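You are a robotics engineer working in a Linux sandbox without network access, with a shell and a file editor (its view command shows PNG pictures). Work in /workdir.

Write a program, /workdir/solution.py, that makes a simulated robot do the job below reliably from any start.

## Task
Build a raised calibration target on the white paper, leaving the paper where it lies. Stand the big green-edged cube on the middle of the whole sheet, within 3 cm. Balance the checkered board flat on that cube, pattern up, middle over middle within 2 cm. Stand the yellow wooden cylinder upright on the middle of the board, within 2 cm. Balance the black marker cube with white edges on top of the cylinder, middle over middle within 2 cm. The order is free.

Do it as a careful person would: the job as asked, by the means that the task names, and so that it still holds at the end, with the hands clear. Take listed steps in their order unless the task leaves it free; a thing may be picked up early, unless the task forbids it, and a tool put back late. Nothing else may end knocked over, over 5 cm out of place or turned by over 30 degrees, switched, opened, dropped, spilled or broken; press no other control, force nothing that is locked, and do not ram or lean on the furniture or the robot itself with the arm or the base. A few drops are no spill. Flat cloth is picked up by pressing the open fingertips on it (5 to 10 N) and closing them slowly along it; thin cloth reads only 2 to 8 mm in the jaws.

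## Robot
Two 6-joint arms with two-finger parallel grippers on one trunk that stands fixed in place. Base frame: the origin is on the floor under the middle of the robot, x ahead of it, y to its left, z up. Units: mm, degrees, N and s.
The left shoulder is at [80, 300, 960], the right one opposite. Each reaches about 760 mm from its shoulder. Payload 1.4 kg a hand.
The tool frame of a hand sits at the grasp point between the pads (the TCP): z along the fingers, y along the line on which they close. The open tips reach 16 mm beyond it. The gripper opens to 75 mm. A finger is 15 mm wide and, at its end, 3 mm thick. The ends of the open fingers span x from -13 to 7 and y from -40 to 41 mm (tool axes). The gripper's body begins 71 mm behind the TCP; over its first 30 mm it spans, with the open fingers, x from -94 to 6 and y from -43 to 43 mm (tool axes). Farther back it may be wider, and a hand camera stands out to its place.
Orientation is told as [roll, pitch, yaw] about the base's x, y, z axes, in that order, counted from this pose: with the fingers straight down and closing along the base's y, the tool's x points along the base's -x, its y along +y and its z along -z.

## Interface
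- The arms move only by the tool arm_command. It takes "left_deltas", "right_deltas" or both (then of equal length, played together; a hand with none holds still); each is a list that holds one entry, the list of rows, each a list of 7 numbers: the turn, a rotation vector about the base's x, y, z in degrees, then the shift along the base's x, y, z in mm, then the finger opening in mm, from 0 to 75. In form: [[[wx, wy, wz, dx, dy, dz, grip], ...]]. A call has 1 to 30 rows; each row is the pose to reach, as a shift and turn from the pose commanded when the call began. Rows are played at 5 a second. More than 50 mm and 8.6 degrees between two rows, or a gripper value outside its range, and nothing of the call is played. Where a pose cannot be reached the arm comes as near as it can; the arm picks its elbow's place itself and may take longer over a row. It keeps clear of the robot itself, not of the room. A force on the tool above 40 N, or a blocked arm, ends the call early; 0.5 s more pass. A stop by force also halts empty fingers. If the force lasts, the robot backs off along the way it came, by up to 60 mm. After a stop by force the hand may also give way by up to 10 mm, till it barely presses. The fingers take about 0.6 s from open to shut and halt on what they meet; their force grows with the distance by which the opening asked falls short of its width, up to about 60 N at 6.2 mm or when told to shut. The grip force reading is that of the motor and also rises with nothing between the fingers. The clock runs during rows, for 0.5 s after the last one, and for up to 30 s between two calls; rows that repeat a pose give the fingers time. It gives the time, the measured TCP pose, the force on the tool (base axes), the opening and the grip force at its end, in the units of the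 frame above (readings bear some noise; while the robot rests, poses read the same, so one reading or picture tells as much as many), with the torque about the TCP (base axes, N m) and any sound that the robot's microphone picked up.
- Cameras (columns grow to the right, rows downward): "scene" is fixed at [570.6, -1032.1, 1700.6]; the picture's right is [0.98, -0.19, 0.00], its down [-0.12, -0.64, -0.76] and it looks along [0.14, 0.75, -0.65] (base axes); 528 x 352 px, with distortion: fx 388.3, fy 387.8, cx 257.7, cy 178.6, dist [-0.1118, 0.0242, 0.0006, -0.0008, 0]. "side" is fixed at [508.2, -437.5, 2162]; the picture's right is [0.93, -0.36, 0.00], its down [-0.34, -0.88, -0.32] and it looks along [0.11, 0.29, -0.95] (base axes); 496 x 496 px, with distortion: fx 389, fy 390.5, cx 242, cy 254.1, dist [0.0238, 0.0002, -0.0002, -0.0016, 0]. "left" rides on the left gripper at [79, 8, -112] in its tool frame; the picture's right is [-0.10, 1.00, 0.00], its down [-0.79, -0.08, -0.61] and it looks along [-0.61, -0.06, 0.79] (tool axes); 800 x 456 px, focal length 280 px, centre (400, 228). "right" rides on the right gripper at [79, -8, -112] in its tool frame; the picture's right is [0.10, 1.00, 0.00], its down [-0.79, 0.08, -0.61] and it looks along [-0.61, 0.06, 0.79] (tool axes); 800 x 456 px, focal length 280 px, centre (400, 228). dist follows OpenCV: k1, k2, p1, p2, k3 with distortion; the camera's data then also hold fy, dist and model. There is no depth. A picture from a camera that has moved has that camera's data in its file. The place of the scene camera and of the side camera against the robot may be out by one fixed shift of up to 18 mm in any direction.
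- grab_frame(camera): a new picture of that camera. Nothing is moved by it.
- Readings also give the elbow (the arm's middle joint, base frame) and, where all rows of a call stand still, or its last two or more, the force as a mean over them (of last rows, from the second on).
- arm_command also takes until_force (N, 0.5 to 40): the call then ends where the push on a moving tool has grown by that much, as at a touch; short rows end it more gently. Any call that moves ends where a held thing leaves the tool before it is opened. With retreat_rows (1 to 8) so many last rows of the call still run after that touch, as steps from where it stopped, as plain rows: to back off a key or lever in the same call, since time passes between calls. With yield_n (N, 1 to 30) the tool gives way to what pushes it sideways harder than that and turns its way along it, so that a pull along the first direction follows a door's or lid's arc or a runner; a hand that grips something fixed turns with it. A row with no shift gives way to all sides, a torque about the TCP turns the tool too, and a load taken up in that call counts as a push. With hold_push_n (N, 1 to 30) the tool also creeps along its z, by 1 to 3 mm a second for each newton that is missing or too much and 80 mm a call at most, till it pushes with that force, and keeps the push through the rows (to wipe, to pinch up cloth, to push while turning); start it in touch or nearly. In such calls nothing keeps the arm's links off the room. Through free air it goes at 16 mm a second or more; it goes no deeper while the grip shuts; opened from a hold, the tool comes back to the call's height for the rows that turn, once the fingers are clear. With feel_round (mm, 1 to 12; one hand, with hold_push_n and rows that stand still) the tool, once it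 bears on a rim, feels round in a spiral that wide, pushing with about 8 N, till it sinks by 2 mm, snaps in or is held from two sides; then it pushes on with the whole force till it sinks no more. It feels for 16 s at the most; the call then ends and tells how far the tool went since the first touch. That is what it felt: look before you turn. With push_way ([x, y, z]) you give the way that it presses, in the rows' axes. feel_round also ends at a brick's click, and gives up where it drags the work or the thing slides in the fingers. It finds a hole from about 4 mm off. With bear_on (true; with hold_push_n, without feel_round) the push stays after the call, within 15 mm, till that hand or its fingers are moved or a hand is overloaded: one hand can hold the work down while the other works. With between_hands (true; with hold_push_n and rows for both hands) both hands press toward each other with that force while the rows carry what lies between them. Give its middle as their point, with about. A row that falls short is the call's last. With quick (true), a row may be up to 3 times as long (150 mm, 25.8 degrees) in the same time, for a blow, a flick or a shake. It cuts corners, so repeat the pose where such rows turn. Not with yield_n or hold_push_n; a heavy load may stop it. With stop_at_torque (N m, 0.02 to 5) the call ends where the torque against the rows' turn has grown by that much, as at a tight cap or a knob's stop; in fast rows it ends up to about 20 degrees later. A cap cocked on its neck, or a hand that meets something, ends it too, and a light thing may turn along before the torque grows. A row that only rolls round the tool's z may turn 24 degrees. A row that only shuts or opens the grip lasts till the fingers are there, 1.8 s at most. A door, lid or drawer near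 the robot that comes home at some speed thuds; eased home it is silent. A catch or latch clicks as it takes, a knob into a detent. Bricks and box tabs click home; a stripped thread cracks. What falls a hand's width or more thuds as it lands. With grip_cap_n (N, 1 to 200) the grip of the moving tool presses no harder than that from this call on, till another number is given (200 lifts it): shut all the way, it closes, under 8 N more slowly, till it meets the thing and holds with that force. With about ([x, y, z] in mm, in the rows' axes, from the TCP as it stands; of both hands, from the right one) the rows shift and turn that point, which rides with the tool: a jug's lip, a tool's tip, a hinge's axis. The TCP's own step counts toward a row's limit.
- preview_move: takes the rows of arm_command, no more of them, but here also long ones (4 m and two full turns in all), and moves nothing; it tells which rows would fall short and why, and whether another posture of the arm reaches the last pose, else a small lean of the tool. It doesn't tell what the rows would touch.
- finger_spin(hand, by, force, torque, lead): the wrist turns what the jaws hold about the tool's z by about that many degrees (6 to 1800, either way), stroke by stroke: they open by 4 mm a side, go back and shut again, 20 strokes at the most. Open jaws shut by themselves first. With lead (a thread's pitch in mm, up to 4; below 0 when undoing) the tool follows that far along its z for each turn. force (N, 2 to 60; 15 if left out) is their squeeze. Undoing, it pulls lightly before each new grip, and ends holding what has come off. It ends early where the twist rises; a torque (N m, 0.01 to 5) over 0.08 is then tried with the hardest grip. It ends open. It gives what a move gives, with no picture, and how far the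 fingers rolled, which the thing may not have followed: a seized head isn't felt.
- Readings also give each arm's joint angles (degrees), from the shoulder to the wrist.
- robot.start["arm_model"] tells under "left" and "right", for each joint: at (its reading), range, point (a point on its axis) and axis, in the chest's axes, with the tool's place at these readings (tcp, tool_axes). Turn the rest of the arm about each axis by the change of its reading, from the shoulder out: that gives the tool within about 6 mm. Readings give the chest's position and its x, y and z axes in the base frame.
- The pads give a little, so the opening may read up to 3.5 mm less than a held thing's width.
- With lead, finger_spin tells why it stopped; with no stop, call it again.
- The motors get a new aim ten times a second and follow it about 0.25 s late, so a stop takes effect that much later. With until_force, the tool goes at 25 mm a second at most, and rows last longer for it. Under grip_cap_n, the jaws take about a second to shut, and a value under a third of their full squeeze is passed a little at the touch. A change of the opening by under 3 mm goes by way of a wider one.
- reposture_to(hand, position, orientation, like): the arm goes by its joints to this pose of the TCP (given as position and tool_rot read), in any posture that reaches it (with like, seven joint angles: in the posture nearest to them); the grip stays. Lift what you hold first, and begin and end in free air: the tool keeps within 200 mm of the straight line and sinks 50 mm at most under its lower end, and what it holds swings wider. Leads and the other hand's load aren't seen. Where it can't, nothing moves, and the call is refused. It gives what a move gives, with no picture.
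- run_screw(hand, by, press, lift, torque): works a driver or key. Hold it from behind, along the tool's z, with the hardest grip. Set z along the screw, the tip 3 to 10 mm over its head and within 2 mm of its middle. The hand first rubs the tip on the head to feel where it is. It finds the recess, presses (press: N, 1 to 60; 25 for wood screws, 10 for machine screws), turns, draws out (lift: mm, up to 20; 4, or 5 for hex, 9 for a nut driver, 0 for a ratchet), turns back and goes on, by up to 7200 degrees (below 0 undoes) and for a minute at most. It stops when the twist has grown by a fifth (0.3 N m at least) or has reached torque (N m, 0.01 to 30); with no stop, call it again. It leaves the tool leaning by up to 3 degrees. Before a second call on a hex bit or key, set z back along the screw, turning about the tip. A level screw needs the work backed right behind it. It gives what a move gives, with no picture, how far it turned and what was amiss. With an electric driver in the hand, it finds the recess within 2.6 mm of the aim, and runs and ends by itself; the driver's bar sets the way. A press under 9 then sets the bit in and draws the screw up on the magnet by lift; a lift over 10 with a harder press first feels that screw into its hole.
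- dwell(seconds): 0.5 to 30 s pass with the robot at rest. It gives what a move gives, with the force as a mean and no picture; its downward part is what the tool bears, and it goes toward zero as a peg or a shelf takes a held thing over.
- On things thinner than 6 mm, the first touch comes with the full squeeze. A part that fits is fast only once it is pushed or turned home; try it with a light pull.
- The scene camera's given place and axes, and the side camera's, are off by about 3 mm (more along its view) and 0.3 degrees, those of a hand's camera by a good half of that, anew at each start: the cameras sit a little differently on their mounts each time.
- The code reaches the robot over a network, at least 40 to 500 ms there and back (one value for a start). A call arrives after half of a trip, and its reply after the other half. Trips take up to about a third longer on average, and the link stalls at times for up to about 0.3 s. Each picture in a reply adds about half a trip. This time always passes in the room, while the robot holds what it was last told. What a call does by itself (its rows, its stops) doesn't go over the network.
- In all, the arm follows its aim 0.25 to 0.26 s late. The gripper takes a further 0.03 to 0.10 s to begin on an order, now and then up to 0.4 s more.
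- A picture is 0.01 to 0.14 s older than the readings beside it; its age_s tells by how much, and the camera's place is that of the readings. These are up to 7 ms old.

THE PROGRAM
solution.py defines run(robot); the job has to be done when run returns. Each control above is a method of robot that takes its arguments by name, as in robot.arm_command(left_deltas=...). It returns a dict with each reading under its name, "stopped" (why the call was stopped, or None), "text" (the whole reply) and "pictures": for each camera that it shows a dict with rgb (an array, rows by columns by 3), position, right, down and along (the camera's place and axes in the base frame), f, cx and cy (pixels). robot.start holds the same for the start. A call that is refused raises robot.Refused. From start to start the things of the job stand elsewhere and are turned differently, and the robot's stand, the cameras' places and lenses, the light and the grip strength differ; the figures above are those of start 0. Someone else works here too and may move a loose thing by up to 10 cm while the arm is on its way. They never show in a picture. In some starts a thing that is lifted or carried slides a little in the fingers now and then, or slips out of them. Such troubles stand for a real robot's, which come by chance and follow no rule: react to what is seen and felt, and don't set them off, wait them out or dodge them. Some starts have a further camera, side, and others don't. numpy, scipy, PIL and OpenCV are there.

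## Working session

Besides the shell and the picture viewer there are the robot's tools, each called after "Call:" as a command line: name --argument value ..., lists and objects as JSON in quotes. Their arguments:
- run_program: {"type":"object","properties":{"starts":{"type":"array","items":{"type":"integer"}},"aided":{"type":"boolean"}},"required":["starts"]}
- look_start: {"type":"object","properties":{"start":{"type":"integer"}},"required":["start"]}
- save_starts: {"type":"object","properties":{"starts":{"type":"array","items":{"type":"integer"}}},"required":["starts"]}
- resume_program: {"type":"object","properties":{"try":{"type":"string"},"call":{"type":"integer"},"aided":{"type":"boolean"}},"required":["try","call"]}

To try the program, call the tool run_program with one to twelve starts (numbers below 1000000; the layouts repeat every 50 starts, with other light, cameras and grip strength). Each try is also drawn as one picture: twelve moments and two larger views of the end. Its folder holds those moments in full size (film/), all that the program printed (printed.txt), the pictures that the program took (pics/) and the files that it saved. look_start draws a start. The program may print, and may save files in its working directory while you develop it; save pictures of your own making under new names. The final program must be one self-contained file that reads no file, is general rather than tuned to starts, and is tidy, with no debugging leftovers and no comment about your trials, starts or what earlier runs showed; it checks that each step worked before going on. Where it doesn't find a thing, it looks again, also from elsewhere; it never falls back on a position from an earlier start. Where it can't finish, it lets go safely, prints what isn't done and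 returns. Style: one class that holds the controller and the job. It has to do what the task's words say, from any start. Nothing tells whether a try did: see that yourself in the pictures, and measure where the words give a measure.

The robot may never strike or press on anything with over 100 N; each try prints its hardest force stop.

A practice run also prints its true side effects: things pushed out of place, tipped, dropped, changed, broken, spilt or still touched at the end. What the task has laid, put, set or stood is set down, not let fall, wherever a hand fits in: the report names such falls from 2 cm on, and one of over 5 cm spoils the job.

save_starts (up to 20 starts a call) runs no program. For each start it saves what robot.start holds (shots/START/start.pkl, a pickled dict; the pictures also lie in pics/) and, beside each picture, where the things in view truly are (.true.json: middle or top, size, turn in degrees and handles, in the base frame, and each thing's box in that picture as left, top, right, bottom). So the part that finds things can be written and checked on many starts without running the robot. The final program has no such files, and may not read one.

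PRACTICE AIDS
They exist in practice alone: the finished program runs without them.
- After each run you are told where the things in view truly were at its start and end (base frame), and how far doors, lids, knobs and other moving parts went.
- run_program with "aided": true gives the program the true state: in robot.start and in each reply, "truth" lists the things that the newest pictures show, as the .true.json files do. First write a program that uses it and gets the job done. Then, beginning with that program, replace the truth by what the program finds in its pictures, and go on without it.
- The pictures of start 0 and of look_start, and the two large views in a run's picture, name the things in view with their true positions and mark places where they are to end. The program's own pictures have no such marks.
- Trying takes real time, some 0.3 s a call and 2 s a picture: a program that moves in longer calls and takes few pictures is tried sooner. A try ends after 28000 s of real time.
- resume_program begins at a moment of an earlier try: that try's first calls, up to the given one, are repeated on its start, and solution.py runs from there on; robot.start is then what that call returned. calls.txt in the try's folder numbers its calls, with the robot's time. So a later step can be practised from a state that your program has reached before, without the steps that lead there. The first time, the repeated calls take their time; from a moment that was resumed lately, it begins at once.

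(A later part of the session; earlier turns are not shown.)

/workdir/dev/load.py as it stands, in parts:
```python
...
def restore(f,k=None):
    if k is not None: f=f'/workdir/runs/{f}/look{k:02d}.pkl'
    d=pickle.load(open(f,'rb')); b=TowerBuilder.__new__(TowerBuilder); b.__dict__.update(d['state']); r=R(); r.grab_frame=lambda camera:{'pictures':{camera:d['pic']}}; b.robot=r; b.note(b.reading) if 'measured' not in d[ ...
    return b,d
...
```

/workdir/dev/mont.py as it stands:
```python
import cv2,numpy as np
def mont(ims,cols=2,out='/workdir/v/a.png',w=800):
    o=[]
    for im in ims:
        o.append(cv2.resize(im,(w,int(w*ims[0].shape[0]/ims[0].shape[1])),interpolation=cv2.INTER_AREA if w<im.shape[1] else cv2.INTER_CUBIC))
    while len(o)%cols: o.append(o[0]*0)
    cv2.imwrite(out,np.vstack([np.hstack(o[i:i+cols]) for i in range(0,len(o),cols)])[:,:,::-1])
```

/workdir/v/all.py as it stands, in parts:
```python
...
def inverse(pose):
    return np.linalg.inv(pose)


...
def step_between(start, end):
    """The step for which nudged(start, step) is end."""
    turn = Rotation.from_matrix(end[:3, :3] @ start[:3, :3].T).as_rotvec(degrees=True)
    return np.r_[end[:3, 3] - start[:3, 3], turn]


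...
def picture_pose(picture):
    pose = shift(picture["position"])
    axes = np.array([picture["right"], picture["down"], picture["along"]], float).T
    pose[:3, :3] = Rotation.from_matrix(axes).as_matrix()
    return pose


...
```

```bash
cd /workdir/dev; cat > c30.py <<'E'
exec(open('load.py').read())
M=[]
for r in sorted(os.path.basename(p) for a in sys.argv[1:] for p in glob.glob('/workdir/runs/'+a+'_*')):
    for f in sorted(glob.glob(f'/workdir/runs/{r}/look*.pkl')):
        b,d=restore(f); h=d['hand']; t=picture_pose(d['pic'])@inverse(b.mount[h]); m=step_between(b.measured[h],t)
        M.append((np.linalg.norm(m[:3]),np.linalg.norm(m[3:])))
        if M[-1][0]>0.9 or (r[:3]=='056' and M[-1][0]>0.5): print(r,f[-6:-4],h,m,'held',[x for x,_ in b.held.values()],'age',d['pic'].get('age_s'))
M=np.array(M); print(len(M),np.percentile(M,[50,90,99,100],axis=0).T.round(2).tolist())
E
python3 c30.py 056; python3 c30.py 040 041 047 049 050 052; grep -n "STILL\|dwell" p*.py
```

```text
056_start944 05 right [-0.1  0.3  0.5 -0.   0.   0.1] held [] age 0.073
056_start944 15 right [ 0.4  0.1  0.2 -0.1 -0.1 -0.1] held [] age 0.09
056_start944 16 left [-0.5 -0.   0.3 -0.  -0.   0. ] held [] age 0.065
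056_start944 17 right [ 0.   0.2 -4.1 -0.   0.5 -0. ] held [] age 0.08
056_start944 19 left [-0.4 -0.2  0.4 -0.1 -0.  -0. ] held [] age 0.063
056_start944 25 right [-0.5  0.  -0.5 -0.1  0.1 -0. ] held [] age 0.092
056_start944 29 right [ 0.   0.5  0.1 -0.  -0.   0. ] held [] age 0.065
056_start944 42 right [ 0.2 -0.2  0.6 -0.   0.   0. ] held [] age 0.083
056_start944 48 right [-0.2  0.5  0.3 -0.  -0.   0. ] held [] age 0.065
056_start944 55 left [-0.1 -0.5  0.3 -0.  -0.  -0. ] held [] age 0.084
056_start944 57 left [-0.4  0.1  0.4 -0.1  0.  -0. ] held ['cylinder'] age 0.092
056_start944 59 left [-0.4 -0.4  0.3 -0.   0.  -0.1] held [] age 0.071
056_start944 61 left [ 0.3 -0.3  0.2 -0.  -0.  -0. ] held [] age 0.087
056_start944 66 left [-0.5 -0.1  0.4 -0.  -0.  -0. ] held [] age 0.073
67 [[0.36, 0.58, 1.85, 4.1], [0.07, 0.13, 0.28, 0.53]]
040_start351 13 left [ 0.7  0.1  0.6 -0.  -0.1 -0. ] held ['green'] age 0.05
040_start356 09 left [ 0.8  0.5 -0.1  0.1 -0.1  0.2] held [] age 0.03
040_start356 10 left [ 0.8  0.5 -0.1  0.1 -0.2  0.2] held [] age 0.032
040_start356 12 left [ 0.6  0.5 -0.5  0.1 -0.2  0.1] held ['green'] age 0.032
040_start356 13 left [ 0.8  0.4 -0.3  0.1 -0.1  0.2] held ['green'] age 0.03
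040_start356 16 left [ 0.7  0.3 -0.5  0.1 -0.1  0.2] held [] age 0.047
040_start356 24 left [ 0.8  0.5 -0.2  0.1 -0.1  0.1] held [] age 0.047
040_start356 25 left [ 1.1  0.2 -0.4  0.  -0.1  0.1] held ['green'] age 0.027
040_start356 26 left [ 0.8  0.3 -0.4  0.1 -0.2  0.2] held ['green'] age 0.026
040_start358 25 left [ 0.5 -0.6 -0.6  0.1  0.  -0.1] held ['green'] age 0.097
040_start358 26 left [ 0.6 -0.3 -0.7  0.1  0.  -0.1] held [] age 0.096
040_start358 28 left [ 0.5 -0.6 -0.6  0.1  0.1 -0.1] held [] age 0.087
040_start363 09 left [ 0.8 -0.4 -0.1 -0.   0.1  0. ] held [] age 0.047
040_start363 20 right [ 0.6 -0.5 -0.5  0.  -0.  -0. ] held [] age 0.032
041_start407 32 left [ 0.9 -0.   0.2  0.2 -0.   0.1] held [] age 0.019
041_start407 33 left [ 1.  -0.1  0.3  0.1 -0.   0.1] held [] age 0.039
041_start407 34 left [ 1.2 -0.2  0.5  0.2 -0.1  0.1] held [] age 0.036
041_start410 35 right [-0.6  0.4  0.8  0.1  0.1  0. ] held [] age 0.064
041_start410 42 right [-0.1  0.4  0.8  0.1  0.1 -0. ] held [] age 0.077
041_start414 29 left [ 0.5 -0.6  0.4 -0.   0.1 -0. ] held ['board'] age 0.043
041_start414 31 left [ 0.4 -0.7  0.8 -0.  -0.   0. ] held ['board'] age 0.031
041_start414 33 left [ 0.3 -0.8  0.7 -0.   0.   0.1] held [] age 0.03
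041_start415 21 left [-0.6 -0.9  0.5  0.   0.  -0.1] held [] age 0.098
041_start415 22 left [-0.3 -1.1  0.3 -0.  -0.1 -0. ] held [] age 0.106
041_start415 23 left [-0.5 -1.   0.3  0.  -0.  -0. ] held [] age 0.088
041_start415 26 left [-0.2 -1.1  0.2  0.   0.1  0. ] held ['board'] age 0.101
041_start415 28 left [-0.1 -1.3  0.2  0.   0.   0. ] held [] age 0.099
041_start417 21 left [ 1.9  0.7 -0.1  0.1 -0.1  0.3] held [] age 0.032
041_start417 25 left [-1.1 -1.1 -1.6  0.2  0.2  0. ] held ['board'] age 0.046
041_start420 20 left [-0.3 -1.   1.  -0.2 -0.  -0. ] held [] age 0.019
041_start420 21 left [-0.1 -0.8  0.9 -0.2  0.  -0. ] held [] age 0.042
041_start420 22 left [-0.2 -0.9  0.9 -0.2  0.  -0. ] held [] age 0.013
041_start420 23 left [-0.2 -0.4  0.7 -0.3  0.1 -0.1] held ['board'] age 0.041
041_start420 25 left [-0.5 -0.5  1.1 -0.2  0.  -0. ] held ['board'] age 0.023
041_start420 27 left [-0.1 -0.6  1.  -0.2  0.1 -0.1] held [] age 0.022
041_start420 30 right [ 0.8  0.5  0.4 -0.1  0.   0.1] held [] age 0.02
041_start422 20 left [ 1.   0.  -0.8 -0.  -0.1  0.1] held [] age 0.02
041_start422 21 left [ 1.5 -0.  -0.3 -0.  -0.1  0.1] held [] age 0.033
041_start422 22 left [ 0.9  0.1 -0.5 -0.  -0.1  0.2] held [] age 0.039
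041_start422 23 left [ 1.3  0.5 -0.2  0.  -0.1  0.2] held ['board'] age 0.036
041_start422 24 right [ 0.8  0.4  0.5 -0.   0.   0. ] held ['board'] age 0.043
041_start422 25 left [ 1.4  0.  -0.2  0.1 -0.1  0.1] held ['board'] age 0.035
041_start422 27 left [ 1.1  0.4 -0.5  0.  -0.   0.1] held [] age 0.028
041_start422 28 right [ 0.9  0.5  0.5  0.  -0.1  0. ] held [] age 0.048
041_start422 32 right [0.9 0.6 0.2 0.  0.  0.1] held ['cylinder'] age 0.049
041_start422 33 right [ 0.9  0.7  0.1  0.  -0.1 -0. ] held ['cylinder'] age 0.02
041_start422 39 left [ 0.4 -0.5 -0.8  0.1  0.   0. ] held ['cylinder'] age 0.036
041_start422 41 left [ 0.6 -0.4 -0.5  0.   0.  -0. ] held [] age 0.032
041_start422 45 left [ 0.7 -0.2 -0.5  0.  -0.   0.1] held ['marker'] age 0.031
041_start424 30 left [ 0.9  0.2  0.3  0.1  0.  -0. ] held ['board'] age 0.035
041_start424 35 right [ 0.7  0.6  0.3 -0.  -0.  -0. ] held [] age 0.03
041_start427 03 left [ 0.1 -0.   0.9  0.  -0.   0. ] held [] age 0.026
041_start427 14 left [-0.3  0.1  0.9  0.1  0.   0.1] held [] age 0.046
041_start427 21 left [-1.  -0.1  0.5 -0.1 -0.   0.1] held [] age 0.024
041_start427 22 left [-1.1 -0.2  0.8 -0.1 -0.1  0.1] held [] age 0.026
041_start427 23 left [-1.  -0.1  0.4 -0.1 -0.   0.1] held [] age 0.046
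041_start427 26 left [-0.7 -0.7  0.5 -0.1 -0.1  0.1] held ['board'] age 0.028
041_start427 33 left [-0.4  0.2  1.  -0.  -0.   0.1] held ['cylinder'] age 0.051
041_start427 34 left [-0.5  0.   0.8 -0.   0.1  0.1] held ['cylinder'] age 0.052
041_start427 35 left [-0.7  0.2  0.7 -0.1  0.  -0. ] held [] age 0.029
041_start427 36 left [-0.2  0.   1.  -0.  -0.   0.1] held [] age 0.052
041_start427 38 left [-0.5  0.2  0.8 -0.   0.   0.1] held [] age 0.048
041_start427 40 left [-0.4  0.2  1.  -0.   0.1  0.1] held ['marker'] age 0.035
041_start427 41 left [-0.5  0.1  0.9 -0.  -0.   0. ] held [] age 0.031
047_start510 21 left [ 0.9  0.1  0.3  0.1  0.1 -0. ] held [] age 0.096
047_start510 23 left [ 0.8 -0.1  0.4  0.1  0.1 -0. ] held [] age 0.105
047_start510 28 left [ 1.1  0.1  0.1  0.   0.1 -0.1] held [] age 0.095
047_start519 03 left [ 0.5 -0.1 -0.9  0.1  0.  -0. ] held [] age 0.036
047_start519 29 left [ 0.1 -1.4 -1.7  0.2  0.1 -0.1] held ['board'] age 0.051
047_start519 31 left [ 0.4  0.  -2.2  0.2  0.2  0.1] held ['board'] age 0.039
047_start519 49 right [ 0.9 -0.2  0.   0.   0.  -0. ] held [] age 0.045
047_start527 26 left [-0.1 -1.   0.1  0.2 -0.1  0.1] held [] age 0.039
049_start651 22 left [ 0.4 -0.8  0.5 -0.2 -0.2  0.1] held [] age 0.099
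049_start651 23 left [ 0.4 -0.7  0.5 -0.2 -0.2  0.1] held [] age 0.1
049_start651 24 left [ 0.5 -0.6  0.4 -0.2 -0.2  0.1] held ['board'] age 0.082
049_start651 30 right [ 0.9  0.4 -0.1 -0.  -0.1  0. ] held [] age 0.099
049_start651 38 left [ 0.6 -0.5  0.4 -0.1 -0.2 -0.1] held ['cylinder'] age 0.102
049_start651 39 left [ 0.5 -0.7  0.5 -0.1 -0.2 -0. ] held [] age 0.103
049_start651 47 right [ 0.7  0.6 -0.1 -0.   0.   0.1] held [] age 0.073
049_start651 51 right [ 0.2  0.8 -0.6 -0.1 -0.1  0.1] held [] age 0.08
049_start658 21 left [ 1.  -0.4 -0.   0.1 -0.1  0.1] held [] age 0.112
049_start658 22 left [ 1.  -0.1  0.2  0.1 -0.1  0.1] held [] age 0.107
049_start658 23 left [ 1.  -0.2 -0.1  0.1 -0.2  0.1] held [] age 0.093
049_start658 26 left [ 1.   0.1 -0.4  0.1 -0.1  0.1] held ['board'] age 0.087
049_start658 28 left [ 1.  -0.4  0.   0.1 -0.   0.1] held [] age 0.094
049_start658 38 left [ 0.5 -0.6 -0.7  0.1 -0.1  0. ] held [] age 0.108
049_start662 24 right [0.2 0.9 0.4 0.1 0.1 0.1] held ['board'] age 0.043
049_start662 30 right [-0.1  1.1 -0.2  0.   0.1  0.1] held [] age 0.036
049_start662 31 right [-0.1  1.   0.4  0.1  0.1  0.1] held [] age 0.05
049_start662 45 right [-0.1  0.9  0.  -0.   0.1  0.1] held [] age 0.039
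049_start666 11 left [ 0.3  0.2 -1.1 -0.1  0.1  0.1] held [] age 0.136
049_start666 21 left [ 0.5  0.5  0.6 -0.2  0.2 -0.1] held [] age 0.111
049_start666 22 left [ 0.7  0.6  0.3 -0.1  0.1 -0.1] held [] age 0.134
049_start671 10 left [-0.8 -0.2 -0.4 -0.2  0.   0. ] held [] age 0.05
049_start671 23 left [-0.2 -1.1  0.9 -0.1 -0.1  0. ] held [] age 0.026
049_start671 24 left [ 0.2 -0.9  1.  -0.2 -0.1  0. ] held [] age 0.03
049_start671 25 left [-0.3 -1.   0.7 -0.1 -0.1  0.1] held [] age 0.025
049_start671 26 left [ 0.2 -0.4  1.4 -0.  -0.1  0.1] held ['board'] age 0.05
049_start671 28 left [ 0.1 -0.2  1.1 -0.1 -0.1  0.1] held ['board'] age 0.05
049_start671 30 left [ 0.5 -0.2  1.2 -0.1 -0.1  0.1] held [] age 0.025
049_start673 23 left [ 0.3  0.7 -0.6  0.1  0.2 -0. ] held ['board'] age 0.031
049_start673 24 right [-0.4  0.8  0.3  0.1  0.1  0. ] held ['board'] age 0.014
049_start677 24 left [ 0.5  0.8  0.   0.  -0.1  0.1] held ['board'] age 0.021
049_start677 26 left [ 0.7  0.6  0.   0.1 -0.1  0.1] held ['board'] age 0.031
049_start677 28 left [ 0.7  0.7 -0.   0.  -0.1  0.2] held ['board'] age 0.05
049_start677 45 left [ 0.8  0.4 -0.4  0.1  0.1  0.1] held ['marker'] age 0.05
049_start688 20 left [ 0.1  0.9 -0.5  0.   0.1 -0.1] held [] age 0.035
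049_start688 22 left [-0.   0.9 -0.2  0.   0.  -0.1] held [] age 0.036
049_start688 30 right [-0.2  0.7  0.9  0.1 -0.  -0. ] held [] age 0.038
049_start688 31 right [-0.4  0.2  0.8  0.  -0.   0. ] held [] age 0.028
049_start688 40 right [-0.4  0.6  0.8  0.1 -0.  -0. ] held ['cylinder'] age 0.045
049_start688 42 right [-0.4  0.8  0.7  0.1 -0.   0. ] held [] age 0.027
049_start688 43 right [-0.6  0.9 -0.   0.   0.1  0. ] held [] age 0.024
049_start688 44 right [-0.7  0.9  0.2  0.1 -0.  -0. ] held [] age 0.03
049_start688 45 right [-0.4  0.8 -0.   0.1  0.  -0. ] held [] age 0.048
049_start688 49 right [-0.3 -0.1  0.9 -0.  -0.   0. ] held ['cylinder'] age 0.031
049_start688 50 right [-0.2 -0.4  1.1 -0.  -0.   0.1] held [] age 0.031
049_start697 26 left [-0.7 -0.6  0.2 -0.   0.   0.1] held [] age 0.12
049_start697 28 left [-0.9 -0.7 -0.2  0.   0.   0. ] held [] age 0.111
049_start697 29 left [-0.9 -0.6  0.4  0.1  0.  -0. ] held ['board'] age 0.098
049_start697 33 left [-0.8 -0.7  0.3 -0.   0.   0. ] held [] age 0.104
049_start697 39 left [-0.3 -0.7  0.4  0.   0.1 -0.1] held [] age 0.093
049_start697 44 left [-0.2 -0.6  0.8  0.1  0.  -0. ] held [] age 0.117
050_start716 22 left [ 0.3  0.8 -0.5  0.   0.1 -0.1] held [] age 0.117
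050_start716 23 left [ 0.2  0.7 -0.7  0.1  0.1  0. ] held ['board'] age 0.106
050_start716 25 left [ 0.5  1.2 -0.4  0.1  0.1  0.2] held ['board'] age 0.119
050_start717 25 left [ 1.   0.8 -1.1  0.1  0.1  0.2] held ['board'] age 0.099
050_start719 26 left [ 1.   0.6 -0.2  0.1 -0.  -0. ] held [] age 0.028
050_start719 27 left [ 0.8  0.6 -0.   0.1  0.1 -0. ] held [] age 0.046
050_start719 28 left [ 0.6  0.6 -0.4  0.2  0.  -0.1] held [] age 0.047
050_start719 29 left [ 1.1  0.9  0.9  0.  -0.   0. ] held ['board'] age 0.046
050_start719 35 left [ 0.8  0.4 -0.3  0.   0.1 -0. ] held [] age 0.034
050_start722 20 left [ 0.9  0.  -0.3  0.1 -0.   0. ] held [] age 0.114
050_start722 22 left [ 1.  -0.1 -0.3  0.   0.   0.1] held [] age 0.113
050_start724 09 left [ 1.  -0.2 -0.3 -0.1 -0.1 -0.1] held [] age 0.112
050_start724 10 left [ 0.9 -0.4 -0.4 -0.  -0.1 -0.1] held [] age 0.126
050_start724 26 left [ 0.5  0.1 -1.1  0.3  0.2 -0. ] held ['board'] age 0.122
050_start724 32 right [ 0.7  0.6  0.5 -0.  -0.2 -0.2] held [] age 0.113
050_start724 34 right [ 0.8  0.6  0.5  0.  -0.2 -0.1] held [] age 0.108
050_start724 36 right [ 0.9 -0.6  0.4 -0.1 -0.1 -0.2] held ['cylinder'] age 0.111
050_start738 22 left [ 0.2 -0.7  0.7 -0.  -0.1 -0. ] held [] age 0.037
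050_start738 23 left [ 0.6 -0.8  0.5  0.   0.   0. ] held [] age 0.041
050_start738 26 left [ 0.4 -0.7  0.4 -0.   0.   0. ] held ['board'] age 0.046
050_start738 30 left [ 0.9 -0.2 -0.3 -0.  -0.1 -0. ] held [] age 0.04
050_start738 35 left [ 0.9 -0.1 -0.4 -0.  -0.   0.1] held [] age 0.027
050_start738 37 left [ 1.  -0.2 -0.4 -0.  -0.   0. ] held [] age 0.014
050_start742 09 left [-0.6 -0.1  0.8 -0.1  0.   0.1] held [] age 0.034
050_start742 11 left [-0.4 -0.1  1.1 -0.1 -0.   0.1] held [] age 0.029
050_start742 12 left [-0.4 -0.3  0.9 -0.  -0.   0. ] held ['green'] age 0.04
050_start742 13 left [-0.1 -0.3  0.9 -0.  -0.   0. ] held ['green'] age 0.023
050_start742 27 left [-1.   0.2 -0.4 -0.  -0.  -0. ] held [] age 0.046
050_start742 28 left [-1.   0.3 -0.5  0.   0.   0. ] held [] age 0.046
050_start742 29 left [-0.9  0.4 -0.6  0.   0.   0. ] held [] age 0.041
050_start742 30 left [-0.9  0.1 -0.6 -0.  -0.  -0.1] held ['board'] age 0.018
050_start742 32 left [-0.9  0.8 -0.1 -0.   0.   0.1] held ['board'] age 0.023
050_start742 38 right [-0.4  0.6  0.5  0.   0.1  0. ] held [] age 0.045
050_start742 43 left [0.6 0.3 0.8 0.1 0.  0.1] held [] age 0.051
050_start742 47 left [-0.3  0.1  0.9  0.  -0.   0.1] held [] age 0.046
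052_start707 27 left [ 0.8 -0.   0.4 -0.1  0.1  0. ] held [] age 0.052
052_start707 28 left [ 0.8 -0.4  0.4 -0.1  0.  -0. ] held [] age 0.038
052_start707 31 left [ 0.6  0.4  0.5 -0.1 -0.1 -0. ] held ['board'] age 0.053
052_start807 35 right [-0.5  0.5  0.6 -0.1  0.   0. ] held [] age 0.092
052_start857 11 left [ 0.8 -0.8  0.3 -0.1 -0.3  0. ] held [] age 0.042
052_start857 27 right [ 0.   0.1  1.2 -0.  -0.1 -0. ] held [] age 0.037
052_start857 45 right [-0.2 -0.1  0.9 -0.  -0.  -0. ] held ['cylinder'] age 0.039
2406 [[0.44, 0.82, 1.22, 2.27], [0.09, 0.16, 0.26, 0.38]]
```

```bash
cd /workdir; cmp solution.py dev/final_053.py && echo same; wc -l solution.py; python3 -c "import ast;ast.parse(open('solution.py').read());print('ok')"; grep -n "open(\|pickle\|np.load\|imread\|imwrite\|truth" solution.py | head; ls
```

```text
same
1728 solution.py
ok
dev
pics
runs
shots
solution.py
start0
summ.py
toy
v
```

Call:
run_program --starts '[948,949,950,951,952,953,954,955,956,957,958,959]' --aided false

```text
start 948: the program ran to its end; ended at 287 s after 135 calls; force stops 0; side effects: none; picture: runs/057_start948/film.png
truly, at the start (base frame, mm): test cube middle [510.0, 218.0, 890.0], turned 146.0 degrees; workbench top top [714.0, -30.0, 860.0], turned -90.0 degrees; calibration board middle [384.0, -222.0, 869.0], turned -90.0 degrees; wooden cylinder middle [482.0, -148.0, 895.0], turned -155.0 degrees; marker cube middle [403.0, 167.0, 885.0], turned -115.0 degrees; test cube middle [633.0, -350.0, 880.0], turned -90.0 degrees; paper sheet middle [580.0, 20.0, 860.0], its own corners [[477.0, 163.0, 860.0], [467.0, -116.0, 861.0], [683.0, -123.0, 860.0], [693.0, 156.0, 861.0]], 100% lying open
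truly, at the end (base frame, mm): test cube middle [580.0, 19.0, 890.0], turned 148.0 degrees; workbench top top [714.0, -30.0, 860.0], turned -90.0 degrees; calibration board middle [579.0, 21.0, 929.0], turned 0.0 degrees; wooden cylinder middle [584.0, 17.0, 973.0], turned -156.0 degrees; marker cube middle [587.0, 15.0, 1033.0], turned -122.0 degrees; test cube middle [633.0, -350.0, 880.0], turned -90.0 degrees
Done: the green cube is 1 mm from the middle of the paper.
Done: the checkered board is 1 mm from the middle of the green cube.
Done: the cylinder is 7 mm from the middle of the checkered board.
Done: the marker cube is 2 mm from the middle of the cylinder.

start 949: the program ran to its end; ended at 267 s after 128 calls; force stops 0; side effects: none; picture: runs/057_start949/film.png
truly, at the start (base frame, mm): test cube middle [464.0, 65.0, 890.0], turned 6.0 degrees; workbench top top [764.0, -80.0, 860.0], turned -90.0 degrees; calibration board middle [419.0, -237.0, 869.0], turned -90.0 degrees; wooden cylinder middle [615.0, -219.0, 895.0], turned -90.0 degrees; marker cube middle [414.0, -18.0, 885.0], turned -146.0 degrees; paper sheet middle [630.0, -30.0, 860.0], its own corners [[527.0, 113.0, 860.0], [517.0, -166.0, 861.0], [733.0, -173.0, 860.0], [743.0, 106.0, 861.0]], 100% lying open; test cube middle [714.0, -425.0, 880.0], turned -90.0 degrees
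truly, at the end (base frame, mm): test cube middle [631.0, -30.0, 890.0], turned 25.0 degrees; workbench top top [764.0, -80.0, 860.0], turned -90.0 degrees; calibration board middle [631.0, -30.0, 929.0], turned -103.0 degrees; wooden cylinder middle [635.0, -27.0, 973.0], turned -129.0 degrees; marker cube middle [637.0, -27.0, 1033.0], turned -155.0 degrees; test cube middle [714.0, -425.0, 880.0], turned -90.0 degrees
Done: the green cube is 1 mm from the middle of the paper.
Done: the checkered board is 1 mm from the middle of the green cube.
Done: the cylinder is 8 mm from the middle of the checkered board.
Done: the marker cube is 1 mm from the middle of the cylinder.

start 950: the program ran to its end; ended at 297 s after 134 calls; force stops 0; side effects: none; picture: runs/057_start950/film.png
truly, at the start (base frame, mm): test cube middle [418.0, 218.0, 890.0], turned 4.0 degrees; workbench top top [764.0, -30.0, 860.0], turned -90.0 degrees; calibration board middle [426.0, -257.0, 869.0], turned -90.0 degrees; wooden cylinder middle [550.0, -310.0, 895.0], turned -117.0 degrees; marker cube middle [437.0, -31.0, 885.0], turned -5.0 degrees; test cube middle [673.0, -350.0, 880.0], turned -90.0 degrees; paper sheet middle [630.0, 20.0, 860.0], its own corners [[527.0, 163.0, 860.0], [517.0, -116.0, 861.0], [733.0, -123.0, 860.0], [743.0, 156.0, 861.0]], 100% lying open
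truly, at the end (base frame, mm): test cube middle [631.0, 18.0, 890.0], turned 50.0 degrees; workbench top top [764.0, -30.0, 860.0], turned -90.0 degrees; calibration board middle [631.0, 20.0, 929.0], turned -88.0 degrees; wooden cylinder middle [633.0, 22.0, 973.0], turned -149.0 degrees; marker cube middle [637.0, 21.0, 1033.0], turned -25.0 degrees; test cube middle [673.0, -350.0, 880.0], turned -90.0 degrees
Done: the green cube is 2 mm from the middle of the paper.
Done: the checkered board is 1 mm from the middle of the green cube.
Done: the cylinder is 4 mm from the middle of the checkered board.
Done: the marker cube is 2 mm from the middle of the cylinder.

start 951: the program ran to its end; ended at 286 s after 150 calls; force stops 0; side effects: none; picture: runs/057_start951/film.png
truly, at the start (base frame, mm): test cube middle [600.0, 204.0, 890.0], turned 48.0 degrees; workbench top top [764.0, -80.0, 860.0], turned -90.0 degrees; calibration board middle [481.0, -282.0, 869.0], turned -90.0 degrees; wooden cylinder middle [666.0, -239.0, 895.0], turned 23.0 degrees; marker cube middle [413.0, 80.0, 885.0], turned -168.0 degrees; test cube middle [664.0, -400.0, 880.0], turned -90.0 degrees; paper sheet middle [630.0, -30.0, 860.0], its own corners [[527.0, 113.0, 860.0], [517.0, -166.0, 861.0], [733.0, -173.0, 860.0], [743.0, 106.0, 861.0]], 100% lying open
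truly, at the end (base frame, mm): test cube middle [632.0, -31.0, 890.0], turned 57.0 degrees; workbench top top [764.0, -80.0, 860.0], turned -90.0 degrees; calibration board middle [632.0, -31.0, 929.0], turned -80.0 degrees; wooden cylinder middle [635.0, -28.0, 973.0], turned 79.0 degrees; marker cube middle [637.0, -27.0, 1033.0], turned -157.0 degrees; test cube middle [664.0, -400.0, 880.0], turned -90.0 degrees
Done: the green cube is 2 mm from the middle of the paper.
Done: the checkered board is 1 mm from the middle of the green cube.
Done: the cylinder is 5 mm from the middle of the checkered board.
Done: the marker cube is 1 mm from the middle of the cylinder.

start 952: the program ran to its end; ended at 335 s after 153 calls; force stops 0; side effects: none; picture: runs/057_start952/film.png
truly, at the start (base frame, mm): test cube middle [483.0, 290.0, 890.0], turned 101.0 degrees; workbench top top [764.0, -30.0, 860.0], turned -90.0 degrees; calibration board middle [481.0, -319.0, 869.0], turned -90.0 degrees; wooden cylinder middle [653.0, -178.0, 895.0], turned 151.0 degrees; marker cube middle [479.0, 11.0, 885.0], turned -169.0 degrees; test cube middle [667.0, -350.0, 880.0], turned -90.0 degrees; paper sheet middle [630.0, 20.0, 860.0], its own corners [[527.0, 163.0, 860.0], [517.0, -116.0, 861.0], [733.0, -123.0, 860.0], [743.0, 156.0, 861.0]], 100% lying open
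truly, at the end (base frame, mm): test cube middle [616.0, 29.0, 890.0], turned 65.0 degrees; workbench top top [764.0, -30.0, 860.0], turned -90.0 degrees; calibration board middle [618.0, 32.0, 929.0], turned -87.0 degrees; wooden cylinder middle [622.0, 36.0, 973.0], turned 116.0 degrees; marker cube middle [624.0, 36.0, 1033.0], turned 157.0 degrees; test cube middle [667.0, -350.0, 880.0], turned -90.0 degrees
Done: the green cube is 5 mm from the middle of the paper.
Done: the checkered board is 3 mm from the middle of the green cube.
Done: the cylinder is 6 mm from the middle of the checkered board.
Done: the marker cube is 0 mm from the middle of the cylinder.

start 953: the program ran to its end; ended at 364 s after 157 calls; force stops 0; side effects: none; picture: runs/057_start953/film.png
truly, at the start (base frame, mm): test cube middle [530.0, 232.0, 890.0], turned -151.0 degrees; workbench top top [764.0, -30.0, 860.0], turned -90.0 degrees; calibration board middle [494.0, -307.0, 869.0], turned -90.0 degrees; wooden cylinder middle [593.0, -169.0, 895.0], turned 71.0 degrees; marker cube middle [446.0, -8.0, 885.0], turned -11.0 degrees; test cube middle [658.0, -350.0, 880.0], turned -90.0 degrees; paper sheet middle [630.0, 20.0, 860.0], its own corners [[527.0, 163.0, 860.0], [517.0, -116.0, 861.0], [733.0, -123.0, 860.0], [743.0, 156.0, 861.0]], 100% lying open
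truly, at the end (base frame, mm): test cube middle [630.0, 19.0, 890.0], turned 148.0 degrees; workbench top top [764.0, -30.0, 860.0], turned -90.0 degrees; calibration board middle [630.0, 19.0, 929.0], turned -89.0 degrees; wooden cylinder middle [632.0, 22.0, 973.0], turned 24.0 degrees; marker cube middle [635.0, 22.0, 1033.0], turned -24.0 degrees; test cube middle [658.0, -350.0, 880.0], turned -90.0 degrees
Done: the green cube is 1 mm from the middle of the paper.
Done: the checkered board is 1 mm from the middle of the green cube.
Done: the cylinder is 5 mm from the middle of the checkered board.
Done: the marker cube is 1 mm from the middle of the cylinder.

start 954: the program ran to its end; ended at 326 s after 165 calls; force stops 0; side effects: none; picture: runs/057_start954/film.png
truly, at the start (base frame, mm): test cube middle [530.0, 264.0, 890.0], turned -136.0 degrees; workbench top top [764.0, -30.0, 860.0], turned -90.0 degrees; calibration board middle [440.0, -312.0, 869.0], turned -90.0 degrees; wooden cylinder middle [629.0, -268.0, 895.0], turned 130.0 degrees; marker cube middle [480.0, -4.0, 885.0], turned 137.0 degrees; test cube middle [661.0, -350.0, 880.0], turned -90.0 degrees; paper sheet middle [630.0, 20.0, 860.0], its own corners [[527.0, 163.0, 860.0], [517.0, -116.0, 861.0], [733.0, -123.0, 860.0], [743.0, 156.0, 861.0]], 100% lying open
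truly, at the end (base frame, mm): test cube middle [631.0, 20.0, 890.0], turned -114.0 degrees; workbench top top [764.0, -30.0, 860.0], turned -90.0 degrees; calibration board middle [632.0, 21.0, 929.0], turned -72.0 degrees; wooden cylinder middle [633.0, 21.0, 973.0], turned -161.0 degrees; marker cube middle [635.0, 20.0, 1033.0], turned 66.0 degrees; test cube middle [661.0, -350.0, 880.0], turned -90.0 degrees
Done: the green cube is 2 mm from the middle of the paper.
Done: the checkered board is 1 mm from the middle of the green cube.
Done: the cylinder is 3 mm from the middle of the checkered board.
Done: the marker cube is 0 mm from the middle of the cylinder.

start 955: the program ran to its end; ended at 318 s after 145 calls; force stops 0; side effects: none; picture: runs/057_start955/film.png
truly, at the start (base frame, mm): test cube middle [500.0, 190.0, 890.0], turned 19.0 degrees; workbench top top [714.0, -80.0, 860.0], turned -90.0 degrees; calibration board middle [387.0, -173.0, 869.0], turned -90.0 degrees; wooden cylinder middle [757.0, -225.0, 895.0], turned 161.0 degrees; marker cube middle [398.0, 104.0, 885.0], turned 91.0 degrees; test cube middle [664.0, -425.0, 880.0], turned -90.0 degrees; paper sheet middle [580.0, -30.0, 860.0], its own corners [[477.0, 113.0, 860.0], [467.0, -166.0, 861.0], [683.0, -173.0, 860.0], [693.0, 106.0, 861.0]], 100% lying open
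truly, at the end (base frame, mm): test cube middle [583.0, -33.0, 890.0], turned 66.0 degrees; workbench top top [714.0, -80.0, 860.0], turned -90.0 degrees; calibration board middle [581.0, -31.0, 929.0], turned 0.0 degrees; wooden cylinder middle [584.0, -30.0, 973.0], turned 170.0 degrees; marker cube middle [583.0, -30.0, 1033.0], turned 114.0 degrees; test cube middle [664.0, -425.0, 880.0], turned -90.0 degrees
Done: the green cube is 2 mm from the middle of the paper.
Done: the checkered board is 1 mm from the middle of the green cube.
Done: the cylinder is 4 mm from the middle of the checkered board.
Done: the marker cube is 1 mm from the middle of the cylinder.

start 956: the program ran to its end; ended at 322 s after 138 calls; force stops 0; side effects: none; picture: runs/057_start956/film.png
truly, at the start (base frame, mm): test cube middle [528.0, 220.0, 890.0], turned -108.0 degrees; workbench top top [764.0, -80.0, 860.0], turned -90.0 degrees; calibration board middle [444.0, -370.0, 869.0], turned -90.0 degrees; wooden cylinder middle [561.0, -341.0, 895.0], turned -126.0 degrees; marker cube middle [414.0, 159.0, 885.0], turned -23.0 degrees; test cube middle [670.0, -400.0, 880.0], turned -90.0 degrees; paper sheet middle [630.0, -30.0, 860.0], its own corners [[527.0, 113.0, 860.0], [517.0, -166.0, 861.0], [733.0, -173.0, 860.0], [743.0, 106.0, 861.0]], 100% lying open
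truly, at the end (base frame, mm): test cube middle [632.0, -32.0, 890.0], turned -122.0 degrees; workbench top top [764.0, -80.0, 860.0], turned -90.0 degrees; calibration board middle [630.0, -31.0, 929.0], turned -1.0 degrees; wooden cylinder middle [631.0, -29.0, 973.0], turned -40.0 degrees; marker cube middle [635.0, -31.0, 1033.0], turned -33.0 degrees; test cube middle [670.0, -400.0, 880.0], turned -90.0 degrees
Done: the green cube is 2 mm from the middle of the paper.
Done: the checkered board is 2 mm from the middle of the green cube.
Done: the cylinder is 4 mm from the middle of the checkered board.
Done: the marker cube is 3 mm from the middle of the cylinder.

start 957: the program ran to its end; ended at 422 s after 191 calls; force stops 0; side effects: none; picture: runs/057_start957/film.png
truly, at the start (base frame, mm): test cube middle [558.0, 283.0, 890.0], turned -120.0 degrees; workbench top top [864.0, 70.0, 860.0], turned -90.0 degrees; calibration board middle [583.0, -249.0, 869.0], turned -90.0 degrees; wooden cylinder middle [737.0, -51.0, 895.0], turned -26.0 degrees; marker cube middle [566.0, 170.0, 885.0], turned -40.0 degrees; paper sheet middle [730.0, 120.0, 860.0], its own corners [[627.0, 263.0, 860.0], [617.0, -16.0, 861.0], [833.0, -23.0, 860.0], [843.0, 256.0, 861.0]], 100% lying open; test cube middle [775.0, -250.0, 880.0], turned -90.0 degrees
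truly, at the end (base frame, mm): test cube middle [722.0, 121.0, 890.0], turned -122.0 degrees; workbench top top [864.0, 70.0, 860.0], turned -90.0 degrees; calibration board middle [721.0, 123.0, 929.0], turned 0.0 degrees; wooden cylinder middle [727.0, 122.0, 973.0], turned -58.0 degrees; marker cube middle [729.0, 122.0, 1033.0], turned -16.0 degrees
Done: the green cube is 9 mm from the middle of the paper.
Done: the checkered board is 2 mm from the middle of the green cube.
Done: the cylinder is 8 mm from the middle of the checkered board.
Done: the marker cube is 0 mm from the middle of the cylinder.

start 958: the program ran to its end; ended at 311 s after 141 calls; force stops 0; side effects: none; picture: runs/057_start958/film.png
truly, at the start (base frame, mm): test cube middle [537.0, 206.0, 890.0], turned 47.0 degrees; workbench top top [764.0, -30.0, 860.0], turned -90.0 degrees; calibration board middle [488.0, -312.0, 869.0], turned -90.0 degrees; wooden cylinder middle [717.0, -167.0, 895.0], turned 101.0 degrees; marker cube middle [447.0, 18.0, 885.0], turned 40.0 degrees; test cube middle [684.0, -350.0, 880.0], turned -90.0 degrees; paper sheet middle [630.0, 20.0, 860.0], its own corners [[527.0, 163.0, 860.0], [517.0, -116.0, 861.0], [733.0, -123.0, 860.0], [743.0, 156.0, 861.0]], 100% lying open
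truly, at the end (base frame, mm): test cube middle [629.0, 20.0, 890.0], turned -25.0 degrees; workbench top top [764.0, -30.0, 860.0], turned -90.0 degrees; calibration board middle [627.0, 20.0, 929.0], turned 15.0 degrees; wooden cylinder middle [630.0, 21.0, 973.0], turned 141.0 degrees; marker cube middle [632.0, 21.0, 1033.0], turned 32.0 degrees; test cube middle [684.0, -350.0, 880.0], turned -90.0 degrees
Done: the green cube is 1 mm from the middle of the paper.
Done: the checkered board is 1 mm from the middle of the green cube.
Done: the cylinder is 4 mm from the middle of the checkered board.
Done: the marker cube is 2 mm from the middle of the cylinder.

start 959: the program ran to its end; ended at 274 s after 131 calls; force stops 0; side effects: none; picture: runs/057_start959/film.png
truly, at the start (base frame, mm): test cube middle [585.0, 303.0, 890.0], turned 84.0 degrees; workbench top top [764.0, -30.0, 860.0], turned -90.0 degrees; calibration board middle [420.0, -353.0, 869.0], turned -90.0 degrees; wooden cylinder middle [549.0, -250.0, 895.0], turned 114.0 degrees; marker cube middle [403.0, -25.0, 885.0], turned -78.0 degrees; test cube middle [667.0, -350.0, 880.0], turned -90.0 degrees; paper sheet middle [630.0, 20.0, 860.0], its own corners [[527.0, 163.0, 860.0], [517.0, -116.0, 861.0], [733.0, -123.0, 860.0], [743.0, 156.0, 861.0]], 100% lying open
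truly, at the end (base frame, mm): test cube middle [631.0, 18.0, 890.0], turned 50.0 degrees; workbench top top [764.0, -30.0, 860.0], turned -90.0 degrees; calibration board middle [631.0, 19.0, 929.0], turned -88.0 degrees; wooden cylinder middle [635.0, 21.0, 973.0], turned 74.0 degrees; marker cube middle [637.0, 19.0, 1033.0], turned -114.0 degrees; test cube middle [667.0, -350.0, 880.0], turned -90.0 degrees
Done: the green cube is 2 mm from the middle of the paper.
Done: the checkered board is 1 mm from the middle of the green cube.
Done: the cylinder is 6 mm from the middle of the checkered board.
Done: the marker cube is 1 mm from the middle of the cylinder.
```

```bash
cd /workdir; for d in runs/057_*; do echo "== $d"; grep -v "^Done" $d/printed.txt | head -8; done; ls runs/057_start952 runs/057_start952/film | head -40
```

```text
== runs/057_start948
== runs/057_start949
== runs/057_start950
== runs/057_start951
== runs/057_start952
== runs/057_start953
== runs/057_start954
== runs/057_start955
== runs/057_start956
== runs/057_start957
== runs/057_start958
== runs/057_start959
runs/057_start952:
calls.txt
film
film.png
pics
printed.txt
solution.py

runs/057_start952/film:
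00_0s.png
01_19s.png
02_39s.png
03_70s.png
04_89s.png
05_108s.png
06_130s.png
07_155s.png
08_188s.png
09_242s.png
10_288s.png
11_335s.png
```

View /workdir/runs/057_start952/film.png

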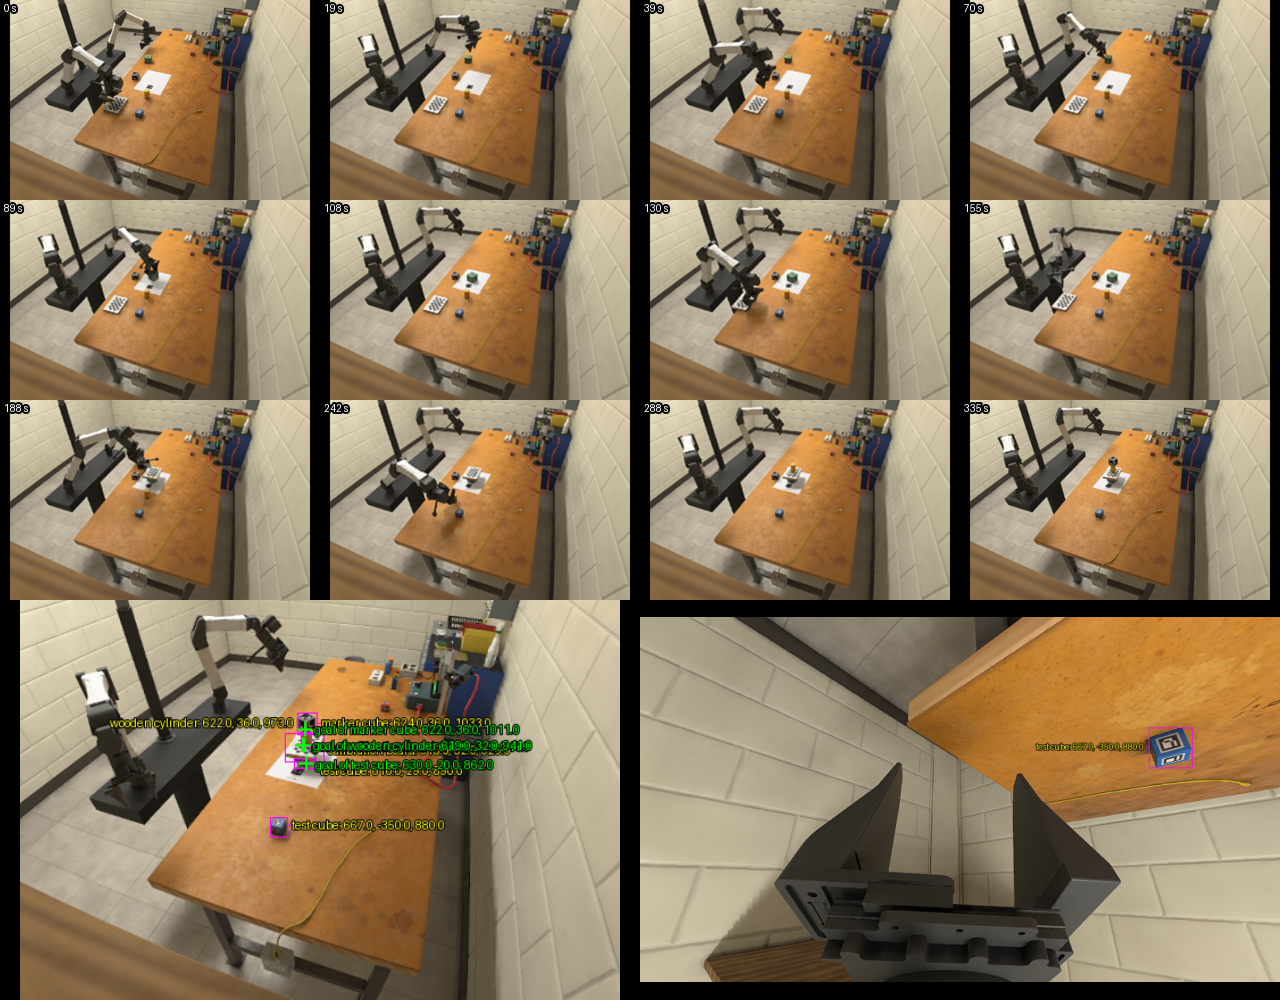

